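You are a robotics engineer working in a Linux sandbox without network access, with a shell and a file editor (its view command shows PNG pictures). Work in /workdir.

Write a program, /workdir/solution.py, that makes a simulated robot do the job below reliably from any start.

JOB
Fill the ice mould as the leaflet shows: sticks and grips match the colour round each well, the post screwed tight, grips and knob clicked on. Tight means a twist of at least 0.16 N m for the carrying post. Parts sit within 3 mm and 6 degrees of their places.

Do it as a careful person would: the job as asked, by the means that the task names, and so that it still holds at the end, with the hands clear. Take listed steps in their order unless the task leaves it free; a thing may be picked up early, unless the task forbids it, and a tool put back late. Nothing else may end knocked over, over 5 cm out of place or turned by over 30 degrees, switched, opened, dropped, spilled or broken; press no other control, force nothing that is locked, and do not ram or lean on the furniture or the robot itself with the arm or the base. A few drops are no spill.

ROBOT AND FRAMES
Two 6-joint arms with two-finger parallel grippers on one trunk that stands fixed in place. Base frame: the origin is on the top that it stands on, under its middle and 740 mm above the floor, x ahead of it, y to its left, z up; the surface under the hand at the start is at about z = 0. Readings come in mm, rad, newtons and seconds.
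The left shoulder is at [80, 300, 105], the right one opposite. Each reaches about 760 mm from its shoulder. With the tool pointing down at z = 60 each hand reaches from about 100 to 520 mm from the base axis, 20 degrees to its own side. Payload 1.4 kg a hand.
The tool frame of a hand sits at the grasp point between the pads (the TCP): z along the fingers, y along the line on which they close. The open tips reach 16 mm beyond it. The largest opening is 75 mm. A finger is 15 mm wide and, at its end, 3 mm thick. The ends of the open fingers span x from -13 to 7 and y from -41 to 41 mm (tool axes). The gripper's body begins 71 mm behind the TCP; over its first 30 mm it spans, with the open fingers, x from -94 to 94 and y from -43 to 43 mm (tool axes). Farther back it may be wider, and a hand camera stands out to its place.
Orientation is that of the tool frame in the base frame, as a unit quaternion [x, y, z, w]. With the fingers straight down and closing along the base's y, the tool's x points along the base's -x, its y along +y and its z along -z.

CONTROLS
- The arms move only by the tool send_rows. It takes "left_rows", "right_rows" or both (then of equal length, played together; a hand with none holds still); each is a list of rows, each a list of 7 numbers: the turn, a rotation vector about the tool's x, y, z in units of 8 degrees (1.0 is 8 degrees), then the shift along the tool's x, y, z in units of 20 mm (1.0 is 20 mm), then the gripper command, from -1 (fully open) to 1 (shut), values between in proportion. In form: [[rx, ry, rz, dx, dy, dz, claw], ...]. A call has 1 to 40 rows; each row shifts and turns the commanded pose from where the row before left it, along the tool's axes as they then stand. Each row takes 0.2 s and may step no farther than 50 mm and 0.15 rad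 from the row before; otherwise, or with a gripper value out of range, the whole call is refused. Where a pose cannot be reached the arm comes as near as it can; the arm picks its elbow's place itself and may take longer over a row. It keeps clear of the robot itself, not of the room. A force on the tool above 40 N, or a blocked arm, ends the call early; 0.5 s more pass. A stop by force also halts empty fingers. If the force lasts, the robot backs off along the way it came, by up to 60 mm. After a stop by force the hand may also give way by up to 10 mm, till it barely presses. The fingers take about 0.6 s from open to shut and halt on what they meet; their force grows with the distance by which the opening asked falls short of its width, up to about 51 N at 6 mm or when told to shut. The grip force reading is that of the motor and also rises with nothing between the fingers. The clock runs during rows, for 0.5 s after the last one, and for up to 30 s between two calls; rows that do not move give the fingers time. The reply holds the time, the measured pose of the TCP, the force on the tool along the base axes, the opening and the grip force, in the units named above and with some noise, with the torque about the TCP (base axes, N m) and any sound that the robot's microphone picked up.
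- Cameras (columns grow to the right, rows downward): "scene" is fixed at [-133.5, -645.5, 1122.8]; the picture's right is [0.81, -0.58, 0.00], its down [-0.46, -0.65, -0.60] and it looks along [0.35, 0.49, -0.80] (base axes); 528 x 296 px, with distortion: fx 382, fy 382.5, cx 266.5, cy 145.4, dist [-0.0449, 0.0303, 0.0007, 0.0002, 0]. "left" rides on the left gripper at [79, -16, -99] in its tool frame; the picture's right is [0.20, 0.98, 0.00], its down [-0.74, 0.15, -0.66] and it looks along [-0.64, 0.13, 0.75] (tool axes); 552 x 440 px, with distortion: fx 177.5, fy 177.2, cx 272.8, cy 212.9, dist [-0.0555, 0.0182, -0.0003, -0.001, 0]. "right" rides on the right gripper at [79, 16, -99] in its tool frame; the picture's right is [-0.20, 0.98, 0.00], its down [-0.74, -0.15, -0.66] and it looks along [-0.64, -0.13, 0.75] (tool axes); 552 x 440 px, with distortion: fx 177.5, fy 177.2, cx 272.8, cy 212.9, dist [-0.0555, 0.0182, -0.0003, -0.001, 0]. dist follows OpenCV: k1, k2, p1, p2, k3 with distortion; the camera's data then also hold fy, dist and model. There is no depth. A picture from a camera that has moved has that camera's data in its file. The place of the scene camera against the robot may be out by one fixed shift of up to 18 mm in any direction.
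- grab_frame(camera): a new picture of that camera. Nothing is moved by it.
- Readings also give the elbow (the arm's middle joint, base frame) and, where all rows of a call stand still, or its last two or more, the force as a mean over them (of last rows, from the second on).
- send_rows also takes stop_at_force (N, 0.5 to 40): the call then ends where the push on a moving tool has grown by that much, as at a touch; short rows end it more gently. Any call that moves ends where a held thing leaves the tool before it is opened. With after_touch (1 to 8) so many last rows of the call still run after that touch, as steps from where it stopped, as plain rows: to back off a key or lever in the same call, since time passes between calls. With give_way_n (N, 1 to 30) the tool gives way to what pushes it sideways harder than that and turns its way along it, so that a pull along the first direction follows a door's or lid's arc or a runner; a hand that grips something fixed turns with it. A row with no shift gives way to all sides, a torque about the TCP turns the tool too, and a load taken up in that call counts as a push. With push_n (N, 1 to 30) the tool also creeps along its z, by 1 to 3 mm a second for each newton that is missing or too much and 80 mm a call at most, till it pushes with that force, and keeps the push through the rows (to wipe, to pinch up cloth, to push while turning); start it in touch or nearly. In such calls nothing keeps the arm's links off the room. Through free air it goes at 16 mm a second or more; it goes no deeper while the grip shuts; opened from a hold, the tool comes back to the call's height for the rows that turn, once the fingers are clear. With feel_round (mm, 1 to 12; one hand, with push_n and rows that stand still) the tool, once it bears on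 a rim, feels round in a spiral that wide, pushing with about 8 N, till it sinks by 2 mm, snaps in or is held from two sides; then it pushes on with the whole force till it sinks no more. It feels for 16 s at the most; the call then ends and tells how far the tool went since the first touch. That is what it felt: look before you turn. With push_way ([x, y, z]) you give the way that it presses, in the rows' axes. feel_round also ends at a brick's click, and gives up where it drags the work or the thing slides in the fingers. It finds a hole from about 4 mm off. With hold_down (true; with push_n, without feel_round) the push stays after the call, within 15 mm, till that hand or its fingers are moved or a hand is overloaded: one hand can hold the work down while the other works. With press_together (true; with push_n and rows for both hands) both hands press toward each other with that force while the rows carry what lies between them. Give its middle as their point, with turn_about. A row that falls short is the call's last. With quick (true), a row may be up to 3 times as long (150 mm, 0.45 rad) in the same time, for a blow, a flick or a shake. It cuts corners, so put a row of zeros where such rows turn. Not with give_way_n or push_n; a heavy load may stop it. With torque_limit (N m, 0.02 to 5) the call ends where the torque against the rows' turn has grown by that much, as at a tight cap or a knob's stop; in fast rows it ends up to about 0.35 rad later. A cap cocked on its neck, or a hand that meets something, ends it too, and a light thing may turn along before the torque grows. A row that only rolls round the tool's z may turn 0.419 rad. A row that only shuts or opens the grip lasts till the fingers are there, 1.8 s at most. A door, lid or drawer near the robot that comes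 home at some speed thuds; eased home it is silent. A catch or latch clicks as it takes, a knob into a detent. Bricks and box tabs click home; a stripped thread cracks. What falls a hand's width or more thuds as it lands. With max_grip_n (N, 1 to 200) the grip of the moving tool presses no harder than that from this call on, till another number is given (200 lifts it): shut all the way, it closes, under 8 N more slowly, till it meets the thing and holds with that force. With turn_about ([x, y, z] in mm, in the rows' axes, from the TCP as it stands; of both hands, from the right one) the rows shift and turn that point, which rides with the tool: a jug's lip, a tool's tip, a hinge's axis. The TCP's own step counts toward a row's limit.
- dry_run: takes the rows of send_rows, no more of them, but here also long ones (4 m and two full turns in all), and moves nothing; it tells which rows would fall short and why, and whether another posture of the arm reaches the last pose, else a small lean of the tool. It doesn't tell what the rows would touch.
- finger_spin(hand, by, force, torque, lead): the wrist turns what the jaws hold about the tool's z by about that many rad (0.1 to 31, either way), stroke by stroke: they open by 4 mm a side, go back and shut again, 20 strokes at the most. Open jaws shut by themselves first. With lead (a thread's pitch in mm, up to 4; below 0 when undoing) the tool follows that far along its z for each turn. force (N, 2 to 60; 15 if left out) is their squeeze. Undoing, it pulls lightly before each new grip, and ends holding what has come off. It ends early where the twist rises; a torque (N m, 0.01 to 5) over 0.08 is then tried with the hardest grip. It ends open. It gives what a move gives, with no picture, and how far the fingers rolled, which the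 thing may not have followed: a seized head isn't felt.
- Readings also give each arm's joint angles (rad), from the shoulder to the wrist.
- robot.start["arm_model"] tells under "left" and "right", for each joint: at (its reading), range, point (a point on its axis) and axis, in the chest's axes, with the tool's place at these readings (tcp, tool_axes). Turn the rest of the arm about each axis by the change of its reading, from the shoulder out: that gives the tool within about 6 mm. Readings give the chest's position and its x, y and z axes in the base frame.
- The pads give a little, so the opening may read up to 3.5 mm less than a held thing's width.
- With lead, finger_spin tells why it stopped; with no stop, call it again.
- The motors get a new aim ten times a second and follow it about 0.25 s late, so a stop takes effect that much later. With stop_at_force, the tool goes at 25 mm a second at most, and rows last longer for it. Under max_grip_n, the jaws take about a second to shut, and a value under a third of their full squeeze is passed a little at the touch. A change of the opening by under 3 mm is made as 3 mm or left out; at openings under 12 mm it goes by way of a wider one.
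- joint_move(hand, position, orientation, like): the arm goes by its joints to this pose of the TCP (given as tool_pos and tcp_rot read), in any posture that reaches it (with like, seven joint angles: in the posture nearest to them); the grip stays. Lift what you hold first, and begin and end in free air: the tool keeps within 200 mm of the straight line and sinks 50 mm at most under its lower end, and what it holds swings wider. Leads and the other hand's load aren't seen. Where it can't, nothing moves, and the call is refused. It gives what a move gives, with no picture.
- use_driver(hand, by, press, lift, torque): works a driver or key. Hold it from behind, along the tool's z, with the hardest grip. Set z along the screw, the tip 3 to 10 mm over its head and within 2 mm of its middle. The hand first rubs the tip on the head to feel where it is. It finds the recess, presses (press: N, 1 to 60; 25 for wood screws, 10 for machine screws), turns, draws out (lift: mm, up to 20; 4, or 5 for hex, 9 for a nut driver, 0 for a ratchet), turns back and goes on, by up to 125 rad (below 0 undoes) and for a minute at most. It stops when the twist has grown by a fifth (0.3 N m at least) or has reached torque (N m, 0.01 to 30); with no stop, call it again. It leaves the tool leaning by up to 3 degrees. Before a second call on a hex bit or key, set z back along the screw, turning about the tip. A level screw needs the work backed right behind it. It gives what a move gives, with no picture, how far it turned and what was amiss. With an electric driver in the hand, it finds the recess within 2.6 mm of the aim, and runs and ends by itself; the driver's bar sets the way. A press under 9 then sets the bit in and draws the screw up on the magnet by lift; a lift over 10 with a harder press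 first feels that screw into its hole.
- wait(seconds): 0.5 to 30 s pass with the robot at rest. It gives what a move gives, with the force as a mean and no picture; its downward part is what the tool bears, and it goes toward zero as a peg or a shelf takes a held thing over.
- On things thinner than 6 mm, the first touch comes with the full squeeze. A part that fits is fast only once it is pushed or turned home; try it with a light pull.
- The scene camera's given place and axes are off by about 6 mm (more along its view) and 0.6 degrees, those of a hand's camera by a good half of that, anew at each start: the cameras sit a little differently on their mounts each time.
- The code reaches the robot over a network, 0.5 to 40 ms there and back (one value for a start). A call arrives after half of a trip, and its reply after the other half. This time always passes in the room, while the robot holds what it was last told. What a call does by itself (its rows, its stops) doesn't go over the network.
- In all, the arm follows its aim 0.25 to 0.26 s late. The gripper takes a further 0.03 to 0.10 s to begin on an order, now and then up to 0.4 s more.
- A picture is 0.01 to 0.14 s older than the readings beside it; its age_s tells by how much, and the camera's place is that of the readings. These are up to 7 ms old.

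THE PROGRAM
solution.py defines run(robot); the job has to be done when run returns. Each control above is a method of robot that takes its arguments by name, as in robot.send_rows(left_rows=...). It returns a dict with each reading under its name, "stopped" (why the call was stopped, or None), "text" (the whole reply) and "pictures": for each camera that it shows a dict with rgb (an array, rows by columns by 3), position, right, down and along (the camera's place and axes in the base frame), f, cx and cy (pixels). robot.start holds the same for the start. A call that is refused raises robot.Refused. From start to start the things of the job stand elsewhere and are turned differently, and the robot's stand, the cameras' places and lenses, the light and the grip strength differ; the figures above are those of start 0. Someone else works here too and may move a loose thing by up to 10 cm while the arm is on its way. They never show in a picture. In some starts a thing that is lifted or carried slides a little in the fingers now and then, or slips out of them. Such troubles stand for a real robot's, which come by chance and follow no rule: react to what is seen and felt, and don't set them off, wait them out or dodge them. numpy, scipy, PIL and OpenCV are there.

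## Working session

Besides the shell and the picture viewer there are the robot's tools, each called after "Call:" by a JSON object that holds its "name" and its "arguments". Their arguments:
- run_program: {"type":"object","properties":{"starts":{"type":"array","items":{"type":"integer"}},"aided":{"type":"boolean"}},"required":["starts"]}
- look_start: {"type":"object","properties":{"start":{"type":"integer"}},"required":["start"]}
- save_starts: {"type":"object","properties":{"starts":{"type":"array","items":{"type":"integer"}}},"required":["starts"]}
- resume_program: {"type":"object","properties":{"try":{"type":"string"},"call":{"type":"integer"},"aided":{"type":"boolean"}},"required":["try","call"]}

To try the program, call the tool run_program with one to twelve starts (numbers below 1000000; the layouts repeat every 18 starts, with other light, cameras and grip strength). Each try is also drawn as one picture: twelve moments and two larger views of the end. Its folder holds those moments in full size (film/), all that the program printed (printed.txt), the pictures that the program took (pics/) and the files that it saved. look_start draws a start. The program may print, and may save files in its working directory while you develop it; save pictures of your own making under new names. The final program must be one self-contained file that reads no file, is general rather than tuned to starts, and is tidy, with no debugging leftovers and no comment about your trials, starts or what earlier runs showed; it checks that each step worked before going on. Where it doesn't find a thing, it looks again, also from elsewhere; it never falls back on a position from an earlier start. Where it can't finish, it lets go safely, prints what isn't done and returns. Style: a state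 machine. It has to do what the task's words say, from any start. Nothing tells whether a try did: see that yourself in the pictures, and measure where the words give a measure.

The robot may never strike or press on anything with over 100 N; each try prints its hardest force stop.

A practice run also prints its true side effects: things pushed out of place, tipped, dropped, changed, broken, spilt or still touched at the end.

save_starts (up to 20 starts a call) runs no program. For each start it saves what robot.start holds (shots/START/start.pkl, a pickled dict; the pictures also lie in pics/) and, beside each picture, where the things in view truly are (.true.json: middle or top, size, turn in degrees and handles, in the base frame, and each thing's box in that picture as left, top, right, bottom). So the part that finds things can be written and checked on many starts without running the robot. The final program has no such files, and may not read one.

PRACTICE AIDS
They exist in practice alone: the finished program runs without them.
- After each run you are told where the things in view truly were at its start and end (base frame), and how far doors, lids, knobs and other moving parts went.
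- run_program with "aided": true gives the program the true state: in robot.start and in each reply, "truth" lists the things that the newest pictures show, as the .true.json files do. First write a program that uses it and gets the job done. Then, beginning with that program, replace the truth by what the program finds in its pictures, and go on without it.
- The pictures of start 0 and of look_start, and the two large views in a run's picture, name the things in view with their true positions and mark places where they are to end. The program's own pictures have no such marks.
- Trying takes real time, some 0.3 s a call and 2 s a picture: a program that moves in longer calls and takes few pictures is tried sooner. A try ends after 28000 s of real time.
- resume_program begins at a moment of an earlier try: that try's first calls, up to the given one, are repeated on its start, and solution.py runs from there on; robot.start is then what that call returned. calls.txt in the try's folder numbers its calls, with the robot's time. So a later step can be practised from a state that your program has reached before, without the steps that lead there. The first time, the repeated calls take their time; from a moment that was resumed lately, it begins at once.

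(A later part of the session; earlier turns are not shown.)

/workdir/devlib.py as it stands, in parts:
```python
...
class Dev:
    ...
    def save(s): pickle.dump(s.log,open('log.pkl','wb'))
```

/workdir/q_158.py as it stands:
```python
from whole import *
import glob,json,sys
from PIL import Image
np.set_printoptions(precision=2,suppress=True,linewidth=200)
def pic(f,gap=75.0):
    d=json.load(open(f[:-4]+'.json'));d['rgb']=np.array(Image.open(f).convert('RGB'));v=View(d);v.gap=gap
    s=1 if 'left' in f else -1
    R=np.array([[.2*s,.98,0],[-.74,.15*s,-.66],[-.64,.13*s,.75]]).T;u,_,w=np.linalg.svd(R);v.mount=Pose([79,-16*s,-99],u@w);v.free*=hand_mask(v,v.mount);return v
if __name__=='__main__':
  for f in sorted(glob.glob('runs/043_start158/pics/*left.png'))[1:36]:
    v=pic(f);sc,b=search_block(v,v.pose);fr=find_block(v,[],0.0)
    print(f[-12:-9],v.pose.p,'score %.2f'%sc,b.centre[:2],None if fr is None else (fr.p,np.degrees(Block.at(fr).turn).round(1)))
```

```bash
cd /workdir && python3 -c "
from PIL import Image
im=Image.open('runs/043_start153/film.png');print(im.size)
im=Image.open('runs/043_start153/film/11_842s.png');print(im.size)
"; ls runs/043_start153/pics | tail -8; tail -30 runs/043_start153/calls.txt | cut -c1-160; cat src/e_arm.py
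```

```text
(1280, 1000)
(640, 400)
720_right.json
720_right.png
722_right.json
722_right.png
724_right.json
724_right.png
730_right.json
730_right.png
654 805.8 s send_rows
655 807.3 s send_rows
656 807.3 s grab_frame
657 808.2 s joint_move
658 812.2 s send_rows
659 812.2 s grab_frame
660 814.0 s send_rows
661 814.0 s grab_frame
662 815.5 s send_rows
663 816.9 s send_rows
664 816.9 s grab_frame
665 817.8 s joint_move
666 821.6 s send_rows
667 821.7 s grab_frame
668 823.3 s send_rows
669 823.3 s grab_frame
670 825.4 s send_rows
671 825.4 s grab_frame
672 827.6 s send_rows
673 827.7 s grab_frame
674 829.1 s send_rows
675 830.6 s send_rows
676 832.1 s send_rows
677 833.0 s send_rows
678 834.6 s send_rows
679 834.6 s grab_frame
680 836.2 s send_rows
681 837.0 s send_rows
682 837.7 s joint_move
683 841.7 s send_rows
# ---------------------------------------------------------------- arms

BACKLASH = np.array([0.0034, 0.0012, 0.0005, 0.0006, 0.0028, 0.0014])  # a link trails its motor by this much
RUN_UP = 0.018                                                         # shorter steps stick and slip
STIFFNESS = np.array([80.0, 80, 80, 10, 10, 10]) * 1000                # N mm for each rad
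FOLDED = 2.45                                                          # an elbow that brings the wrist near the body
FULL_GRIP = 200


def lag(side, q, ways):
    """How far each joint trails its command when it runs one way (1, -1) or none: its friction grows with its load."""
    tool, points, axes = chain(side, q)
    outward = np.cross(axes[1], UP)
    reach, overhang = (tool.p - points[1]) @ outward, (tool([-44, 0, -110]) - points[3]) @ outward
    friction = np.array([7.8, 2.5 + 0.0625 * reach, 19.7, 19.7 + 0.066 * abs(overhang), 17.9, 15.7])
    return (ways * friction + [0.6, 1.3 - 0.016 * reach, -2.4, 2 - 0.074 * overhang, 0, 0.9]) / 1000


def as_row(step):
    return [*(np.degrees(rotvec(step.R)) / 8).tolist(), *(step.p / 20).tolist()]


class Arm:
    """One arm. Poses are true ones: the motors' readings corrected by a calibration."""

    def __init__(self, robot, side):
        self.robot, self.side, self.foot = robot, side, np.array([60.0, 300.0 * SIDE[side], 0.0])
        self.offsets, self.backlash, self.play = np.zeros(6), BACKLASH.copy(), np.zeros(6)
        self.base = STILL
        self.trim = np.zeros((3, 6))   # added to the lag, for each way that a joint may run
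        self.opening, self.load, self.sounds = FULL_GAP, None, ""
        self.mishaps = []              # the hand's poses when something went wrong
        self.read(robot.start)
        self.command = forward(side, self.q)
        self.first_view = self.view = View(robot.start["pictures"][side])
        self.mount = self.given_mount = self.command.inverse() @ self.view.pose

    def read(self, reply):
        side = self.side
        q = np.delete(np.array(reply[side + "_joint angles"], float), 2)
        tool = forward(side, q).p
        slopes = jacobian(side, q, tool)[:3]
        self.q = q + slopes.T @ np.linalg.solve(slopes @ slopes.T + 200 ** 2 * np.eye(3), reply[side + "_tool_pos"] - tool)
        self.gap = reply[side + "_finger_gap"]
        self.force, self.torque = np.array(reply[side + "_contact_force"]), np.array(reply[side + "_torque"])
        self.sounds += str(reply.get("heard") or "")

    def at(self):
        """Where the links are, in terms of motor angles without backlash."""
        return self.q - self.backlash * self.play

    def pose(self, q=None):
        return self.base @ forward(self.side, (self.at() if q is None else q) + self.offsets)

    def joints(self, pose):
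        q = inverse(self.side, self.base.inverse() @ pose)
        return None if q is None else q - self.offsets

    def bearing(self, point):
        return np.arctan2(point[1] - self.foot[1], point[0] - self.foot[0])

    def shape(self):
        """Points all over the hand and its load, in the tool's frame."""
        hand = hand_points(self.side, max(self.gap, self.opening))
        return np.vstack([hand, self.load.surface()]) if self.load else hand

    def look(self):
        view = self.view = View(self.robot.grab_frame(camera=self.side)["pictures"][self.side])
        view.q, view.play, view.gap = self.q, self.play, self.gap
        view.pose = self.pose() @ self.mount
        view.free *= hand_mask(view, self.mount)
        return view

    def send(self, commands):
        """Plays joint commands, one a row."""
        poses, q = [self.command], inverse(self.side, self.command)
        q = self.q if q is None else q
        for goal in commands:
            goal = np.clip(goal, JOINT_MIN - [0, 0, 0.06, 0, 0, 0], JOINT_MAX - 0.003)
            whole = poses[-1].inverse() @ forward(self.side, goal)
            pieces = int(max(norm(whole.p) / 46, norm(rotvec(whole.R)) / 0.14)) + 1
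            poses += [forward(self.side, q + (goal - q) * piece / pieces) for piece in range(1, pieces + 1)]
            q = goal
        for first in range(1, len(poses), 40):
            self.play_rows(poses[first:first + 40])

    def play_rows(self, poses, **options):
        claw = float(1 - 2 * self.opening / FULL_GAP)
        rows = [[*as_row(before.inverse() @ after), claw] for before, after in zip([self.command, *poses], poses)]
        reply = self.robot.send_rows(**{self.side + "_rows": rows}, **options)
        self.read(reply)
        self.command = poses[-1]
        if "short by 0.0 mm" in reply["text"] and not reply["stopped"]:   # the robot has only given up some of the turn
            self.command = Pose(self.command.p, forward(self.side, self.q).R)
        elif reply["stopped"] or "short by" in reply["text"]:
            self.command = forward(self.side, self.q)
            raise Trouble("the %s arm was held up: %s" % (self.side, reply["stopped"] or "out of reach"))

    def allows(self, pose):
        """Whether the robot lets the hand come down to a pose, as it keeps a wide berth of its own body."""
        hand = pose(hand_points(self.side, FULL_GAP))
        foot = min((self.foot, self.foot * [1, -1, 1]), key=lambda foot: norm(foot - pose.p))
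        if norm((hand - foot)[:, :2]).min() > 105 and self.joints(pose)[2] < FOLDED:
            return True
        outward, rows, before = unit((pose.p - foot) * [1, 1, 0]), [], self.command
        for shift in (70 * outward + 80 * UP, 45 * UP - 8 * outward, -4 * UP - 8 * outward):
            after = forward(self.side, self.joints(pose)).shifted(shift)
            rows.append([*as_row(before.inverse() @ after), -0.3])
            before = after
        return not re.search(r"fall short: row [\d, ]*[23]", self.robot.dry_run(**{self.side + "_rows": rows})["text"])

    def doubt(self, pose):
        """How often something has gone wrong with the hand at about this pose, or over it."""
        return sum(norm((pose.p - other.p) * [1, 1, 0.3]) < 28 and norm(rotvec(pose.R @ other.R.T)) < 0.2
                   for other in self.mishaps)

    def ways(self, path):
        """Which way each joint has to be urged at each point of a path."""
        path = np.vstack([self.at(), path])
        ways = np.zeros((len(path) - 1, 6), int)
        for j in range(6):
            at, way = path[0, j], 0
            for k in range(1, len(path)):
                ahead = path[k:, j] - at
                far = np.flatnonzero(abs(ahead) > 0.0015)
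                if len(far) and ahead[0] * ahead[far[0]] >= 0:
                    way = int(np.sign(ahead[far[0]]))
                if way * ahead[0] > 0:
                    at = path[k, j]
                ways[k - 1, j] = way
        return ways

    def lead(self, q, force):
        """How far the joints' commands have to run ahead for the tool to push upward with a force."""
        return force * jacobian(self.side, q, forward(self.side, q).p)[2] / STIFFNESS

    def follow(self, path, free=True):
        """Moves through joint positions, one a row, leading each joint by its friction and backlash.

        A move through free air also trims the lead for the next ones."""
        self.feel_load()
        path, start = np.array(path), self.q
        ways = self.ways(path)
        motors = path + self.backlash * np.where(ways == 0, self.play, ways)
        lift = WEIGHTS.get(self.load.kind, 0.0) if self.load else 0.0
        commands = [q + lag(self.side, q, way) + self.trim[way, range(6)] + self.lead(q, lift) for q, way in zip(motors, ways)]
        self.send([*commands, commands[-1]])
        self.feel_load()
        if free and abs(motors[-1] - self.q).max() > 0.08:
            raise Trouble("the %s arm didn't get to its place" % self.side)
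        trail, play = np.vstack([start, motors]), self.play.copy()
        for j, way in enumerate(ways[-1]):
            other = np.flatnonzero(ways[:, j] == -way) if way else []
            turn = other[-1] + 1 if len(other) else 0
            run = self.q[j] - trail[turn, j]
            play[j] = np.clip((-way if turn else play[j]) + run / self.backlash[j], -1, 1)
            if free and min(way * run, way * (motors[-1, j] - trail[turn, j])) > 0.012:
                self.trim[way, j] = np.clip(self.trim[way, j] + 0.4 * (motors[-1, j] - self.q[j]), -0.01, 0.01)
        self.play = play

    def line(self, start, end, step=8.0):
        """Joint positions along a straight line between two poses."""
        count = int(max(norm(end.p - start.p), 280 * norm(rotvec(end.R @ start.R.T))) / step) + 1
        path = [self.joints(start.toward(end, share)) for share in np.arange(1, count + 1) / count]
        if min(map(joint_room, path)) < -0.01:
            raise Trouble("a pose is out of the %s arm's reach" % self.side)
        return path

    def paced(self, corners, speed=36.0, finish=3.0):
        """A joint position for each row along a joint path, easing off at both ends."""
        corners = np.vstack([self.at(), corners])
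        tips = np.array([forward(self.side, q).p for q in corners])
        lengths = np.maximum(norm(np.diff(tips, axis=0)), 280 * abs(np.diff(corners, axis=0)).max(1)) + 1e-3
        marks = np.r_[0, np.cumsum(lengths)]
        left, size, stops = marks[-1], finish, []
        while left > 0.3 * size or not stops:
            stops.append(left)
            left -= size
            size = min(speed, size * 1.8, max(0.6 * left, min(speed, 12.0)))
        return np.stack([np.interp(stops[::-1], marks, corners[:, j]) for j in range(6)], 1)

    def move(self, *poses, speed=36.0, finish=3.0, free=True):
        poses = [self.pose(), *poses]
        self.follow(self.paced([q for a, b in zip(poses, poses[1:]) for q in self.line(a, b)], speed, finish), free)

    def rise(self, height):
        """Goes straight up by this much, or as far as the arm can; with a load that is fast, it comes back and tells so."""
        pose, path = self.pose(), []
        for lift in np.linspace(0, height, int(height / 6) + 2)[1:]:
            q = self.joints(pose.shifted(lift * UP))
            if joint_room(q) < min(0.03, joint_room(self.at())):
                break
            path.append(q)
        if path:
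            self.follow(self.paced(path, finish=10.0), free=False)
            if self.load and self.pose(path[-1]).p[2] - self.pose().p[2] > 11:
                self.move(pose, free=False)
                return False
        return True

    def run_up(self, pose, point):
        """Joint positions a little above a pose, from which every joint has a fair step to make."""
        goal = self.joints(pose)
        steps = np.maximum(abs(self.line(pose, pose.shifted(8 * UP))[-1] - goal), RUN_UP)
        steps = steps * (2 * np.array(list(np.ndindex(*[2] * 6))) - 1)
        astray = sum(norm(steps @ jacobian(self.side, goal, p)[:3].T - 8 * UP) for p in (pose.p, pose(point)))
        return goal + steps[astray.argmin()]

    def arrive(self, pose, point):
        """Comes down to a pose so that a point of the tool is right over its place."""
        goal, above = self.line(pose, pose)[-1], self.run_up(pose, point)
        self.follow([*self.paced([*self.line(self.pose(), self.pose(above))[:-1], above], finish=12.0), above, goal])

    def rock(self, pose, point, heading):
        """Rocks the hand at a pose about a level line through a point."""
        path = [self.joints(pose.turned(angle * level(heading), point)) for angle in (0.03, 0.06, 0, -0.06, -0.03, 0)]
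        self.follow([q for q in path if joint_room(q) > -0.01], free=False)

    def press(self, q, forces):
        """Pushes straight down from joint positions with these forces, one a row."""
        leads = [self.lead(q, -force) for force in forces]
        self.send([q + lead + lag(self.side, q, np.tanh(lead / 0.01)) for lead in [*leads, leads[-1]]])

    def jaws(self, opening, force=FULL_GRIP):
        self.opening = opening
        self.play_rows([self.command], max_grip_n=force)

    def holds(self):
        return bool(slides(self.load, self.gap))

    def feel_load(self):
        if self.load and not self.holds():
            raise Trouble("the %s has left the fingers" % self.load)

    def heard_click(self):
        return "snap" in self.sounds or "click" in self.sounds

    def resync(self):
        """The robot's commanded pose drifts from the sum of the rows; a move by the joints sets it anew."""
        here = forward(self.side, self.q)
        with suppress(self.robot.Refused):
            self.read(self.robot.joint_move(hand=self.side, position=here.p.tolist(), like=np.insert(self.q, 2, 0).tolist(),
                                            orientation=Rotation.from_matrix(here.R).as_quat().tolist()))
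            self.command, self.trim = here, np.zeros((3, 6))

    def calibrate(self, sightings, fingers):
        """Fits joint offsets, backlash, the base's tilt and the camera's mount to pictures of the block.

        sightings holds (view, the camera's pose in the block's frame). Gives the block and the worst misfit."""
        mount_error, information = fingers
        mount_root = np.linalg.cholesky(np.linalg.inv(np.linalg.inv(information) + np.diag([0.3] * 3 + [1e-6] * 3))).T
        first = Block.at(self.pose(sightings[0][0].q) @ self.mount @ sightings[0][1].inverse())
        guess = np.r_[np.zeros(6), BACKLASH, 0, -0.008, 0, mount_error, first.centre[:2], first.turn]
        spread = np.r_[1e-4, [0.05] * 5, [0.0008] * 6, 0.01, 0.01, 4]

        def unpack(x):
            self.offsets, self.backlash = x[:6], np.maximum(x[6:12], 3e-4)
            self.base = Pose([0, 0, x[14]], np.eye(3)).turned([x[12], x[13], 0], self.foot)
            self.mount = remount(self.given_mount, x[15:21])
            return Block(*x[21:])

        def misfit(x):
            frame, errors = unpack(x).frame(), [(x - guess)[:15] / spread, mount_root @ (x - guess)[15:21]]
            for view, camera in sightings:
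                seen = self.pose(view.q - x[6:12] * view.play) @ self.mount @ camera.inverse()
                errors += [(seen.p - frame.p) / 0.35, rotvec(seen.R @ frame.R.T) / 0.0013]
            return np.concatenate(errors)

        fit = least_squares(misfit, guess, x_scale=np.r_[spread, [1] * 3, [0.004] * 3, 5, 5, 0.02], loss="soft_l1", f_scale=2.5)
        return unpack(fit.x), 0.35 * norm(fit.fun[21:].reshape(-1, 6)[:, :3]).max()
```

View /workdir/runs/043_start153/film.png

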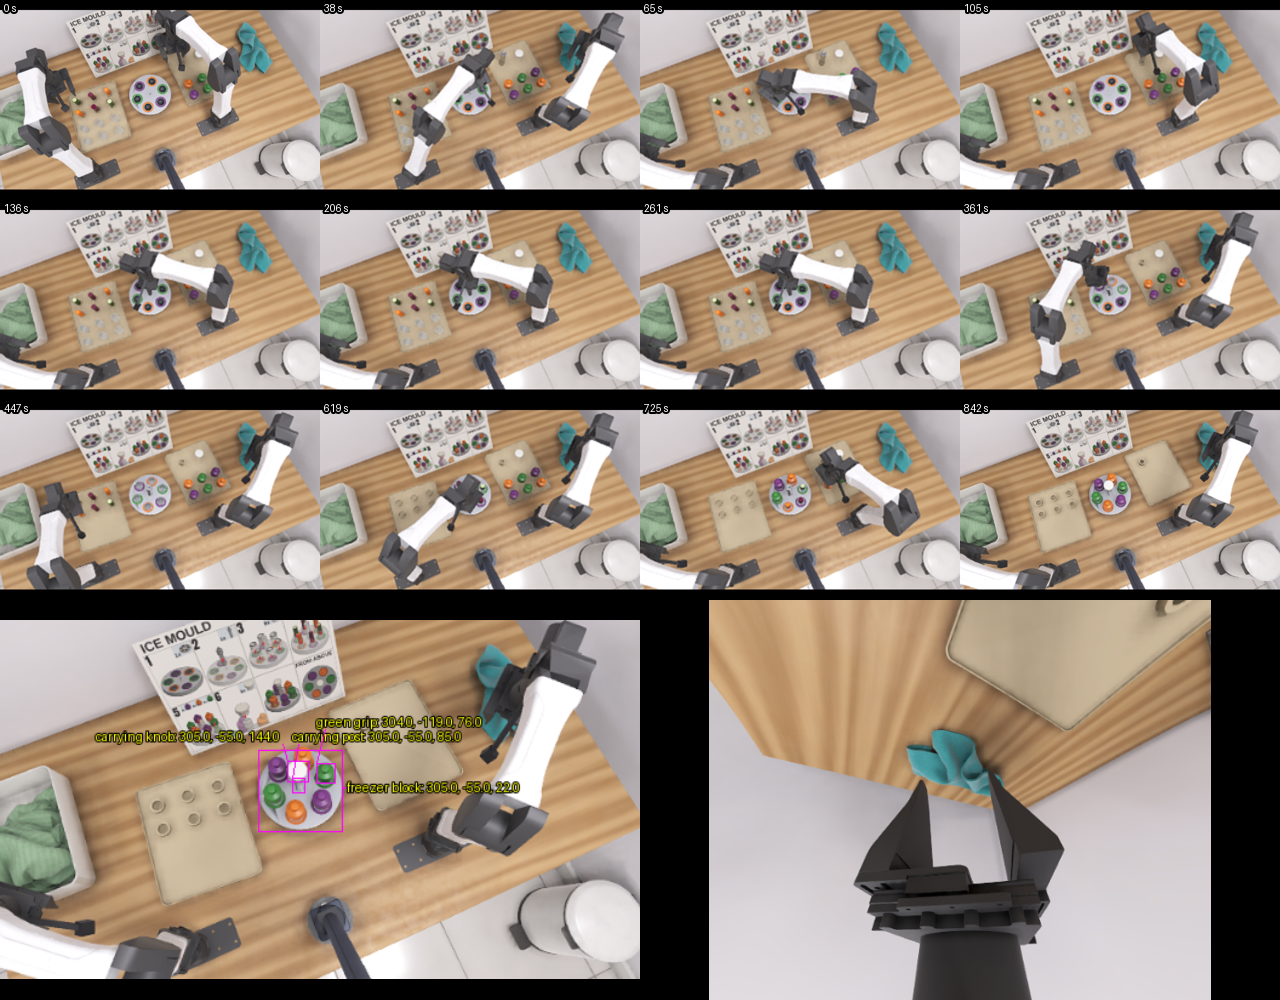

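```bash
cd /workdir && cat > ends.py <<'E'
import sys,glob,numpy as np,cv2
from PIL import Image
run=sys.argv[1];ims=[]
for d in sorted(glob.glob('runs/%s_start*'%run),key=lambda d:int(d.split('start')[1])):
    f=sorted(glob.glob(d+'/pics/*.png'),key=lambda f:int(f.split('/')[-1].split('_')[0]))[-1]
    im=np.array(Image.open(f).convert('RGB'))[::-1,::-1][130:400,120:440].copy()
    cv2.putText(im,d.split('start')[1],(5,20),0,0.6,(255,0,0),2);ims.append(im)
while len(ims)%4: ims.append(ims[0]*0)
Image.fromarray(np.vstack([np.hstack(ims[k:k+4]) for k in range(0,len(ims),4)])).save('view/a.png')
E
python3 ends.py 043
```

```text
(no output)
```

View /workdir/view/a.png

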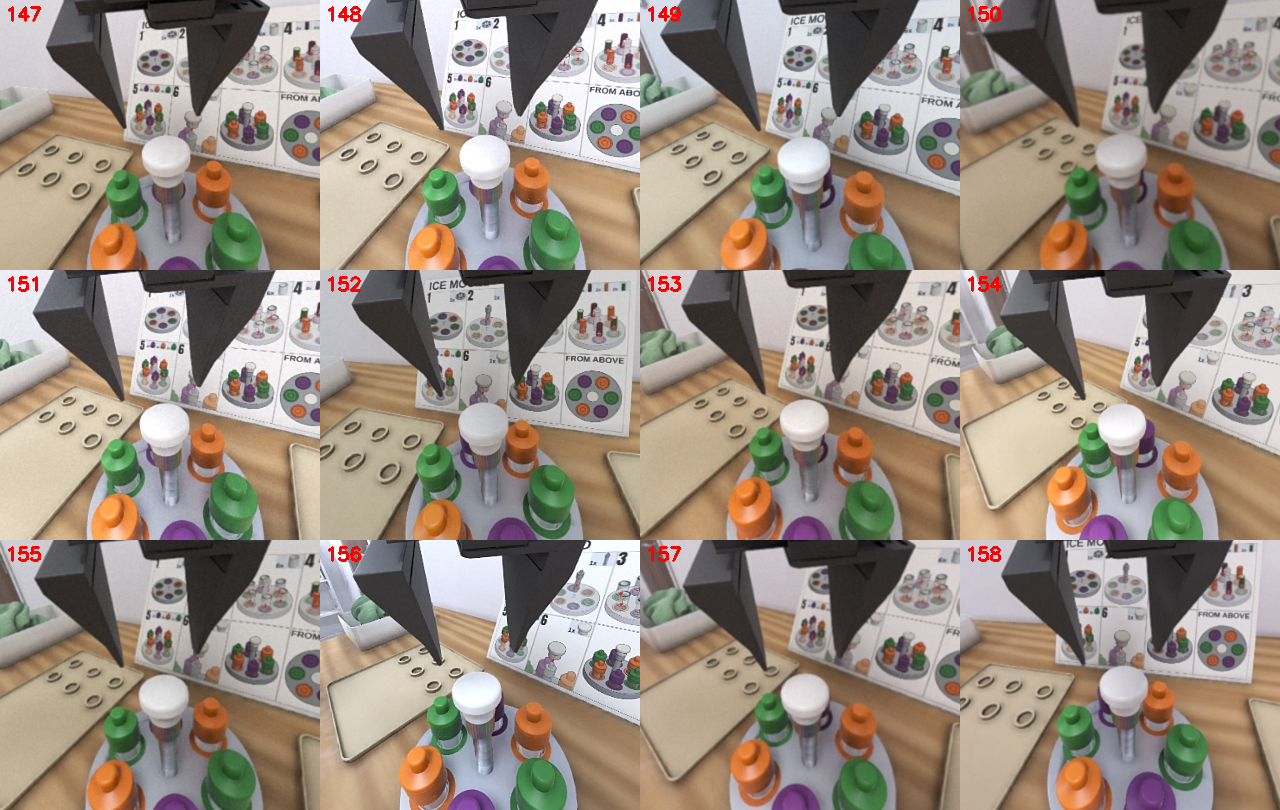

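```bash
cd /workdir && cat q_net.py q_seen.py q_bias.py q_end.py; cat src/z_dev.py
```

```text
"""q_net.py RUNPREFIX..: per well: stick offset before its grip, after it; headings; rocks"""
from off import *
import os
rows=[]
for d in sorted(sum((glob.glob('runs/%s*'%p) for p in sys.argv[1:]),[])):
    R=Run(os.path.basename(d));L=open(d+'/log.txt').read().split('\n')
    rocks=[int(re.search(r'#(\d+)',L[i+1]).group(1)) for i,l in enumerate(L) if 'ROCK' in l]
    Tend=R.calls[max(R.calls)][2]['truth'];bl=[t for t in Tend if 'block' in t['name']][0]
    info={}
    for a,b in zip(R.states,R.states[1:]):
        if a['state'] in('LOWER',):
            j=whole._loads(a['job']);site=j.move.site
            if site.kind not in('grip','stick'): continue
            I=info.setdefault(site.well,dict(rocks=0,tries=0,srocks=0))
            nr=sum(a['n']<n<=b['n'] for n in rocks)
            if site.kind=='stick': I.update(hs=j.heading,sside=j.arm.side);I['srocks']=nr
            else:
                I.setdefault('n0',a['n']);I.update(hg=j.heading,gside=j.arm.side,turn=j.table.block.turn);I['rocks']+=nr;I['tries']+=1
    if len(info)<6 or not all('n0' in I for I in info.values()): continue
    turn=info[0]['turn'];tb=Block(*bl['centre'][:2],turn+wrap(np.radians(bl['yaw']+120)-turn,np.pi/3));W=tb.well(np.arange(6))[:,:2];W=tb.centre[:2]+(W-tb.centre[:2])*64/WELL_CIRCLE
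    f=lambda T,k,w:min([np.array(t['centre'][:2])-w for t in T if k in t['name']] or [np.array([99,99])],key=norm)
    U=np.array([f(Tend,'tube',w) for w in W]);dd=np.clip(U[norm(U)<5].mean(0),-.5,.5)*.7
    for k,I in info.items():
        s0,s1=f(R.calls[I['n0']][2]['truth'],'stick',W[k])-dd,f(Tend,'stick',W[k])-dd
        if norm(s0)<9 and norm(s1)<9: rows.append(dict(I,run=d[5:],well=k,s0=s0,s1=s1,u1=U[k]-dd))
pickle.dump(rows,open('/tmp/net.pkl','wb'))
fr=lambda v,h:(rot_z(-h)[:2,:2]@v)
def rep(l,X): X=np.array(X);print('%-34s n%3d mean %s sd %s p50/90/100 %s'%(l,len(X),X.mean(0),X.std(0),np.percentile(norm(X),[50,90,100]))) if len(X) else None
rep('before, base',[r['s0'] for r in rows]);rep('before, stick heading',[fr(r['s0'],r['hs']) for r in rows])
for l,c in(('no rock',lambda r:r['rocks']==0),('1 rock',lambda r:r['rocks']==1),('2+ rocks',lambda r:r['rocks']>1)):
    rep('change, grip heading, '+l,[fr(r['s1']-r['s0'],r['hg']) for r in rows if c(r)])
rep('end, base',[r['s1'] for r in rows])
import collections
B=collections.defaultdict(list)
for r in rows: B[r['run']].append(fr(r['s0'],r['hs']))
M=np.array([np.mean(v,0) for v in B.values()]);print('run means sd',M.std(0),'within',np.vstack([v-np.mean(v,0) for v in B.values()]).std(0))
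"""q_seen.py RUNPREFIX..: what CENTRE saw against the truth, in the camera's direction"""
from off import *
import os
rows=[];keep=[]
for d in sorted(sum((glob.glob('runs/%s*'%p) for p in sys.argv[1:]),[])):
    R=Run(os.path.basename(d));st=R.states
    Tend=R.calls[max(R.calls)][2]['truth'];bl=[t for t in Tend if 'block' in t['name']][0]
    for i,s in enumerate(st[:-1]):
        if s['state']!='CENTRE': continue
        j=whole._loads(s['job']);n=max(k for k in R.looks if k<=s['n']);v=j.arm.view=R.view(n);site=j.move.site;f=j.fit_seated(site,standing(2,.05))
        B=j.table.block;tb=Block(*bl['centre'][:2],B.turn+wrap(np.radians(bl['yaw']+120)-B.turn,np.pi/3))
        W=tb.centre[:2]+(tb.well(np.arange(6))-tb.centre)[:,:2]*64/WELL_CIRCLE
        U=np.array([min([np.array(t['centre'][:2])-w for t in Tend if 'tube' in t['name']],key=norm) for w in W]);dd=np.clip(U[norm(U)<5].mean(0),-.5,.5)*.7
        t=min([np.array(t['centre'][:2])-W[site.well] for t in v.truth if 'stick' in t['name']],key=norm)-dd
        if norm(t)>7: continue
        ray=f.part.foot+60*UP-v.pose.p;H=rot_z(-np.arctan2(ray[1],ray[0]))[:2,:2]
        o=(f.part.foot-j.table.seated(site).moved(j.frame).foot)[:2]
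        rows.append([*(H@o),*(H@t),COLOURS.index(f.part.colour),f.agreed,np.degrees(np.arctan2(-ray[2],norm(ray[:2]))),*(H@j.frame.R[:2,2]*1000),*np.sqrt(np.diag(H@f.covariance[:2,:2]@H.T)),(j.frame.p[2]-30),np.cos(np.arctan2(ray[1],ray[0])-B.turn-site.well*np.pi/3)]);keep.append((d[5:],n,site.well))
x=np.array(rows);e=x[:,2:4]-x[:,:2];pickle.dump((x,keep),open('/tmp/seen.pkl','wb'))
print(len(x),'true-seen',e.mean(0),e.std(0),'seen sd',x[:,:2].std(0),'slope',[np.polyfit(x[:,k],x[:,2+k],1).round(2) for k in(0,1)])
for c in range(3): m=x[:,4]==c;print(COLOURS[c],m.sum(),e[m].mean(0),e[m].std(0))
for k,l in((5,'agreed'),(6,'elev'),(7,'tilt x'),(8,'tilt y'),(9,'sig x'),(11,'dz'),(12,'far')): print(l,x[:,k].mean().round(2),x[:,k].std().round(2),[np.corrcoef(x[:,k],e[:,a])[0,1].round(2) for a in(0,1)])
for k in np.argsort(-norm(e))[:8]: print(keep[k],x[k])
"""q_bias.py RUNPREFIX..: true less seen offset of the load over its site, in the hand's heading frame"""
from off import *
import os,collections
K=collections.defaultdict(list)
for d in sorted(sum((glob.glob('runs/%s*'%p) for p in sys.argv[1:]),[])):
    R=Run(os.path.basename(d));done=set()
    for a,b in zip(R.states,R.states[1:]):
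        if a['state']!='LOWER': continue
        j=whole._loads(a['job']);site=j.move.site
        if site in done: continue
        done.add(site);n=a['n'];arm=j.arm
        T0=R.calls[n][2]['truth'];bl=[t for t in T0 if 'block' in t['name']]
        if not bl: continue
        bl=bl[0];B=j.table.block;tb=Block(*bl['centre'][:2],B.turn+wrap(np.radians(bl['yaw']+120)-B.turn,np.pi/3))
        w=tb.centre[:2]+(0 if site.well is None else (tb.well(site.well)-tb.centre)[:2]*64/WELL_CIRCLE)
        H=rot_z(-j.heading)
        g=min([t for t in T0 if site.kind in t['name']],key=lambda t:norm(np.array(t['centre'][:2])-w),default=None)
        o0=H@j.frame.R@j.load_offset();caught=b['n']-n>{'grip':2,'stick':3,'tube':3,'knob':3,'post':3}[site.kind]
        ok=g and norm(np.array(g['centre'][:2])-w)<7
        t=H[:2,:2]@(np.array(g['centre'][:2])-w) if ok else [np.nan]*2
        m=H@(arm.pose()(arm.load.middle())-j.frame(in_block(site,0)))
        K[site.kind,arm.side].append([*t,(g['foot_top_z'][0]-30 if ok else np.nan),*o0,*m[:2],g['tilt'] if ok else np.nan,caught,np.degrees(np.arccos(-arm.load.axis[2])),np.cos(j.heading-j.table.block.turn-(site.well or 0)*np.pi/3)])
for k,v in sorted(K.items()):
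    x=np.array(v);y=x[~np.isnan(x).any(1)]
    if len(y)<3: continue
    e=y[:,:3]-np.c_[y[:,6:8],y[:,5]]
    print(k,len(x),len(y),'caught %.2f'%x[:,9].mean(),'true-seen',e.mean(0),'sd',e.std(0),'seen',x[:,3:5].mean(0),'tilt %.1f'%y[:,8].mean(),'lean %.0f'%x[:,10].mean(),'corr lean/far',np.corrcoef(e[:,0],y[:,10])[0,1].round(2),np.corrcoef(e[:,0],y[:,11])[0,1].round(2))
"""q_end.py RUNPREFIX..: true stick offsets from the well, when the last stick is in and at the end"""
from off import *
import os
rows=[]
def offs(T):
    b=[t for t in T if 'block' in t['name']][0];W=np.array(b['centre'][:2])+64*level(np.radians(b['yaw']+120)+np.arange(6)*np.pi/3)[:,:2]
    near=lambda k,w:min((t for t in T if k in t['name']),key=lambda t:norm(np.array(t['centre'][:2])-w))
    S,U=(np.array([near(k,w)['centre'][:2]-w for w in W]) for k in('stick','tube'))
    ok=norm(U)<5;d=np.clip(U[ok].mean(0),-.5,.5)*.7
    return np.column_stack([S-d,U-d,[near('stick',w)['tilt'] for w in W]])
for d in sorted(sum((glob.glob('runs/%s*'%p) for p in sys.argv[1:]),[])):
    R=Run(os.path.basename(d));n1=None
    for s in R.states:
        if s['state']=='PICK':
            m=whole._loads(s['job']).move
            if m.part.kind=='grip': n1=s['n'];break
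    if n1 is None: continue
    a,e=offs(R.calls[n1][2]['truth']),offs(R.calls[max(R.calls)][2]['truth'])
    rows+=[r for r in np.hstack([a,e]) if norm(r[:4])<9 and norm(r[5:9])<9]
x=np.array(rows);print(len(x))
for k,l in((0,'stick first'),(2,'tube first'),(5,'stick end'),(7,'tube end')): print(l,'sd',x[:,k:k+2].std(0),np.percentile(norm(x[:,k:k+2]),[50,75,90,97,100]),'over 2.7:',(norm(x[:,k:k+2])>2.7).sum())
for k,l in((0,'first'),(5,'end')): print(l,'stick-tube',sorted(Counter(norm(x[:,k:k+2]-x[:,k+2:k+4]).round(1).tolist()).items()))
print('tilts',Counter(x[:,4].tolist()),Counter(x[:,9].tolist()))
print('corr',[np.corrcoef(x[:,k],x[:,5+k])[0,1].round(2) for k in(0,1)],'change sd',(x[:,5:7]-x[:,:2]).std(0))
m=norm(x[:,:2])<1.3;print('well centred first',m.sum(),'end',np.percentile(norm(x[m,5:7]),[50,75,90,97,100]))
np.save('/tmp/end.npy',x)


# ---- dev only
import pickle as _pickle, time as _time, io as _io, glob as _glob, sys as _sys
np.set_printoptions(precision=2,suppress=True,linewidth=200)
_CFG=dict(stop=None,resume=None,patch=None)
class _P(_pickle.Pickler):
    def persistent_id(s,o):
        if isinstance(o,_Rec): return ('robot',)
        if isinstance(o,type) and globals().get(o.__name__) is o and o.__name__ in('Job','Arm','Table','Pose','Part','Block','Site','Move','View','State','Lying'): return ('cls',o.__name__)
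        if isinstance(o,np.ndarray) and o.ndim==3 and o.size>1e5: return ('none',)
        if isinstance(o,np.ndarray) and o.ndim==2 and o.size>1e5: return ('mask',np.packbits(o>.5).tobytes(),o.shape)
class _U(_pickle.Unpickler):
    robot=None
    def persistent_load(s,i):
        if i[0]=='mask': return np.unpackbits(np.frombuffer(i[1],np.uint8))[:i[2][0]*i[2][1]].reshape(i[2]).astype(np.float32)
        return s.robot if i[0]=='robot' else None if i[0]=='none' else globals()[i[1]]
def _dumps(o): b=_io.BytesIO();_P(b).dump(o);return b.getvalue()
def _loads(b,robot=None): u=_U(_io.BytesIO(b));u.robot=robot;return u.load()
class _Rec:
    def __init__(s,robot):
        s._r=robot;s.start=robot.start;s.Refused=robot.Refused;s.f=open('rec.pkl','wb');s.n=0;s.dt=[];_pickle.dump(('start',{},robot.start),s.f);s.truth=robot.start.get('truth');s.t=0;s.last=None
    def note(s,tag,**kw): _pickle.dump(('note',tag,dict(kw,n=s.n)),s.f);s.f.flush()
    def __getattr__(s,name):
        fn=getattr(s._r,name)
        def call(**kw):
            t=_time.time();r=fn(**kw);s.dt.append((name,_time.time()-t,r.get('time')));s.n+=1;_pickle.dump((name,kw,r),s.f);s.f.flush();s.t=r.get('time') or s.t
            if r.get('truth'): s.truth=r['truth']
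            ex=[l for l in r.get('text','').split('\n') if l and not l.startswith(('left_','right_','chest','time','taken','head')) and 'joints allow' not in l]
            if name!='dry_run' and (ex or r.get('stopped')): print('   #%d %s:'%(s.n,name),r.get('stopped'),ex)
            return r
        return call
def _true(job,kind,near):
    """things of a kind near a point, in my block frame (z from the table)"""
    T=job.robot.truth or [];b=[t for t in T if 'block' in t['name']]
    if b: job.robot.tb=b[0]
    b=job.robot.__dict__.get('tb')
    if not b or job.table.block is None: return None
    B=job.table.block;tb=Block(*b['centre'][:2],B.turn+wrap(np.radians(b['yaw']+120)-B.turn,np.pi/3));G=B.frame()@tb.frame().inverse()
    L=[(G(np.array([*t['centre'][:2],t['foot_top_z'][0]],float)),t['tilt'],t['name']) for t in T if kind in t['name']]
    return min(L,key=lambda l:norm(l[0]-near)) if L else None
def _instrument():
    if 'Job' not in globals(): return
    look=Arm.look
    def _look(s):
        v=look(s);s.robot.note('look',data=_dumps(dict(side=s.side,pose=v.pose,tool=s.pose(),mount=s.mount,load=s.load,q=s.q,play=s.play,gap=s.gap)));return v
    Arm.look=_look
    follow=Arm.follow
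    def _follow(s,path,free=True):
        follow(s,path,free);g=s.pose(path[-1]);p=s.pose()
        if not free or norm(p.p-g.p)>4: print('      #%d follow%s err'%(s.robot.n,'' if free else '*'),p.p-g.p,'rot %.0f'%(1000*norm(rotvec(p.R@g.R.T))),'F',s.force,'T',s.torque,'gap',s.gap)
    Arm.follow=_follow
    rock=Arm.rock
    def _rock(s,*a): print('      ROCK',s.load.kind);rock(s,*a)
    Arm.rock=_rock
    press=Arm.press
    def _press(s,q,f): press(s,q,f);print('      #%d press'%s.robot.n,f[-1],s.pose().p-s.pose(q).p,'F',s.force,'T',s.torque,s.sounds)
    Arm.press=_press
    jaws=Arm.jaws
    def _jaws(s,*a): p=s.pose().p;jaws(s,*a);print('      #%d jaws'%s.robot.n,a,'gap',s.gap,'moved',s.pose().p-p,'F',s.force,'T',s.torque)
    Arm.jaws=_jaws
    cal=Arm.calibrate
    def _cal(s,si,f):
        r=cal(s,si,f);print('      cal',len(si),'misfit %.2f'%r[1],r[0].centre,'%.1f'%np.degrees(r[0].turn),s.offsets*1000,s.base(s.foot)[2].round(1));return r
    Arm.calibrate=_cal
    init=Fit.__init__
    def _init(s,view,part,*a,**k):
        init(s,view,part,*a,**k);fr=_sys._getframe(1);who=fr.f_code.co_name
        while who in('refit','seek'): fr=fr.f_back;who=fr.f_code.co_name
        if who=='fit_seated': fr=fr.f_back;who=fr.f_code.co_name
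        if who in('pick','check','centre') or who=='review' and s.agreed<.5 and s.shown>.5: print('      fit[%s] %s shown %.2f agreed %.2f moved'%(who,part,s.shown,s.agreed),s.part.foot-part.foot)
    Fit.__init__=_init
    global fit_load
    fl=fit_load
    def fit_load(v,tool,load,so,settle,knocked):
        r=fl(v,tool,load,so,settle,knocked);d=r.foot-load.foot
        if norm(d)>0: print('      load moved along %.1f across %.1f y %.1f pivot %.1f'%(d@load.axis,d@np.cross([0,1,0],load.axis),d[1],np.degrees(np.cross(load.axis,r.axis)[1])))
        return r
    sf=Table.search_fallen
    def _sf(s,v): r=sf(s,v);print('      search_fallen %.2f'%r[0],r[1] and (str(r[1]),r[1].middle(),r[1].axis));return r
    Table.search_fallen=_sf
    sight=Job.sight
    def _sight(s,**k):
        b=s.table.block;v=sight(s,**k);t=''
        if s.arm.load and s.move.site:
            f=s.arm.pose()(s.arm.load.foot);tr=_true(s,s.arm.load.kind,f);t='offset %s'%s.load_offset()+(' true-seen %s tilt %s'%(tr[0]-f,tr[1]) if tr else '')
        print('      #%d sight dblock'%s.robot.n,s.frame.p-b.centre,'tilt',(1000*s.frame.R[:2,2]).round(),t);return v
    Job.sight=_sight
    def wrapstate(st):
        fn=getattr(Job,st.name.lower())
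        def f(s,*a):
            r=s.robot
            if _sys._getframe(1).f_code.co_name=='run':
                r.note('state',state=st.name,job=_dumps(s));m=s.move;x=''
                if st is State.PICK: x='%s %s at %s -> %s merit %.0f lean %.0f'%(m.side,m.part,m.part.foot,m.site or m.spot,m.merit,np.degrees(np.arccos(-m.grasp.R[2,2])))
                if st is not State.CHOOSE: print('#%d t=%.0f %s'%(r.n,r.t,st.name),x)
                if _CFG['stop'] and _CFG['stop'](s,st): return None
            o=fn(s,*a)
            if st is State.SURVEY:
                for p in s.table.loose: print('     ',p,p.foot)
            if st is State.FIND_FALLEN: p=s.table.loose[-1];print('      fallen',p,p.middle(),p.axis,_true(s,p.kind,p.foot))
            if st is State.PICK: print('      load',s.arm.load.foot,s.arm.load.axis)
            if st is State.CHECK:
                p=s.table.seated(s.move.site or POST).moved(s.frame);tr=_true(s,p.kind,p.foot)
                if tr: print('      TRUE',tr[2],tr[0]-p.foot,'z',tr[0][2],'tilt',tr[1])
            return o
        setattr(Job,st.name.lower(),f)
    for st in State: wrapstate(st)
def _resumed(rec):
    name,n=_CFG['resume'];f=open(sorted(_glob.glob('/workdir/runs/%s*/rec.pkl'%name))[0],'rb');got=None
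    while True:
        try: x=_pickle.load(f)
        except Exception: break
        if x[:2]==('note','state') and x[2]['n']==n and got is None: got=x[2]
    job=_loads(got['job'],rec);rec.n=n;st=State[got['state']]
    job.table.__dict__.setdefault('begun',True)
    for a in job.arms.values(): a.__dict__.setdefault('mishaps',[])
    for k,v in dict(spot=job.move.part.foot if job.move.part else None,unchecked=None,views=[],patience=job.troubles+3).items(): job.__dict__.setdefault(k,v)
    if _CFG['patch']: st=_CFG['patch'](job) or st
    job.run(st)
_run=globals().get('run')
def run(robot):
    import traceback
    t=_time.time();rec=_Rec(robot);out=_sys.stdout;_sys.stdout=open('log.txt','w',buffering=1);_instrument()
    try: _resumed(rec) if _CFG['resume'] else _run(rec)
    except Exception: traceback.print_exc(file=_sys.stdout)
    finally:
        _sys.stdout=out;L=open('log.txt').read().split('\n');print('\n'.join([l[:150] for l in L if re.match(r'[A-Z_]+: |Not done|The mould|\w*Error',l)][-12:]))
        print('real %.0f s, cpu %.0f s, %d calls, sim %.0f s'%(_time.time()-t,_time.process_time(),rec.n,rec.t))
```

```bash
cd /workdir && cat q_158b.py; cat runs/043_start153/calls.txt | awk '{print $1,$2,$4}' | grep -c grab; ls runs/043_start153/pics | grep png | tr '\n' ' '
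```

```text
from q_158 import *
import pickle,os
def raw(f):
    d=json.load(open(f[:-4]+'.json'));d['rgb']=np.array(Image.open(f).convert('RGB'));return d
class Rb: pass
rb=Rb();rb.start=pickle.load(open('shots/158/start.pkl','rb'))
arm=Arm(rb,'left');table=Table();F=sorted(glob.glob('runs/043_start158/pics/*left.png'))
def tour(F):
  views,sightings=[arm.first_view],[]
  for f in F:
    view=View(raw(f));q=inverse('left',view.pose@arm.given_mount.inverse());arm.play=np.sign(q-arm.q);arm.q=q
    view.q,view.play,view.gap=q,arm.play,75.0;view.pose=arm.pose()@arm.mount;view.free*=hand_mask(view,arm.mount);views.append(view)
    frame=fit_rings(view,table.block,[],10,.04,(10,7,4,2.5,2)) if sightings else None;how='track'
    if frame is None: frame,sightings,how=table.find_block(view),[],'find'
    if frame is None: print(f[-12:-9],'none');continue
    table.votes+=ring_colours(view,frame,[]);sightings.append((view,frame.inverse()@view.pose));fingers=fit_fingers(views,arm.given_mount)
    table.block,m=arm.calibrate(sightings,fingers);ms=[m]
    while m>1.5 and len(sightings)>2: del sightings[0];table.block,m=arm.calibrate(sightings,fingers);ms.append(m)
    print(f[-12:-9],how,len(sightings),np.array(ms),table.block.centre[:2],'fing',fingers[0]*[1,1,1,1e3,1e3,1e3],arm.offsets*1000)
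    if len(sightings)==8: return
tour(F[1:25]);print('again');tour(F[25:34])
212
000_left.png 000_right.png 000_scene.png 006_left.png 010_left.png 014_left.png 017_left.png 021_left.png 024_left.png 028_left.png 032_left.png 035_left.png 039_left.png 046_right.png 049_right.png 053_right.png 056_right.png 060_right.png 064_right.png 068_right.png 071_right.png 075_right.png 078_right.png 082_right.png 084_right.png 088_right.png 091_right.png 094_right.png 096_right.png 098_right.png 103_right.png 106_right.png 188_left.png 190_left.png 193_left.png 197_left.png 199_left.png 201_left.png 203_left.png 205_left.png 210_left.png 220_left.png 222_left.png 225_left.png 229_left.png 231_left.png 233_left.png 235_left.png 237_left.png 241_left.png 255_left.png 257_left.png 260_left.png 263_left.png 265_left.png 267_left.png 269_left.png 272_left.png 274_left.png 278_left.png 287_left.png 289_left.png 292_left.png 296_left.png 298_left.png 300_left.png 302_left.png 304_left.png 306_left.png 310_left.png 316_left.png 319_left.png 322_left.png 325_left.png 327_left.png 329_left.png 331_left.png 335_left.png 339_left.png 341_left.png 344_left.png 347_left.png 349_left.png 351_left.png 355_left.png 358_left.png 361_left.png 364_left.png 367_left.png 369_left.png 371_left.png 373_left.png 377_left.png 380_left.png 383_left.png 386_left.png 389_left.png 391_left.png 393_left.png 395_left.png 399_left.png 402_left.png 404_left.png 408_left.png 411_left.png 413_left.png 415_left.png 419_left.png 422_left.png 427_left.png 429_left.png 431_left.png 436_left.png 439_left.png 441_left.png 444_left.png 447_left.png 449_left.png 451_left.png 453_left.png 457_left.png 461_left.png 463_left.png 466_left.png 469_left.png 471_left.png 473_left.png 475_left.png 479_left.png 482_left.png 484_left.png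 487_left.png 491_left.png 493_left.png 495_left.png 499_left.png 502_left.png 507_left.png 509_left.png 511_left.png 513_left.png 515_left.png 519_left.png 522_left.png 528_left.png 530_left.png 532_left.png 534_left.png 538_left.png 545_right.png 547_right.png 550_right.png 553_right.png 555_right.png 558_right.png 560_right.png 565_right.png 570_right.png 572_right.png 575_right.png 578_right.png 580_right.png 582_right.png 584_right.png 586_right.png 592_right.png 598_right.png 600_right.png 603_right.png 606_right.png 608_right.png 610_right.png 612_right.png 614_right.png 619_right.png 623_right.png 626_right.png 629_right.png 632_right.png 634_right.png 636_right.png 638_right.png 640_right.png 642_right.png 647_right.png 651_right.png 653_right.png 656_right.png 659_right.png 661_right.png 664_right.png 666_right.png 668_right.png 670_right.png 672_right.png 674_right.png 676_right.png 678_right.png 683_right.png 687_right.png 689_right.png 692_right.png 695_right.png 697_right.png 699_right.png 701_right.png 707_right.png 710_right.png 712_right.png 715_right.png 718_right.png 720_right.png 722_right.png 724_right.png 730_right.png 
```

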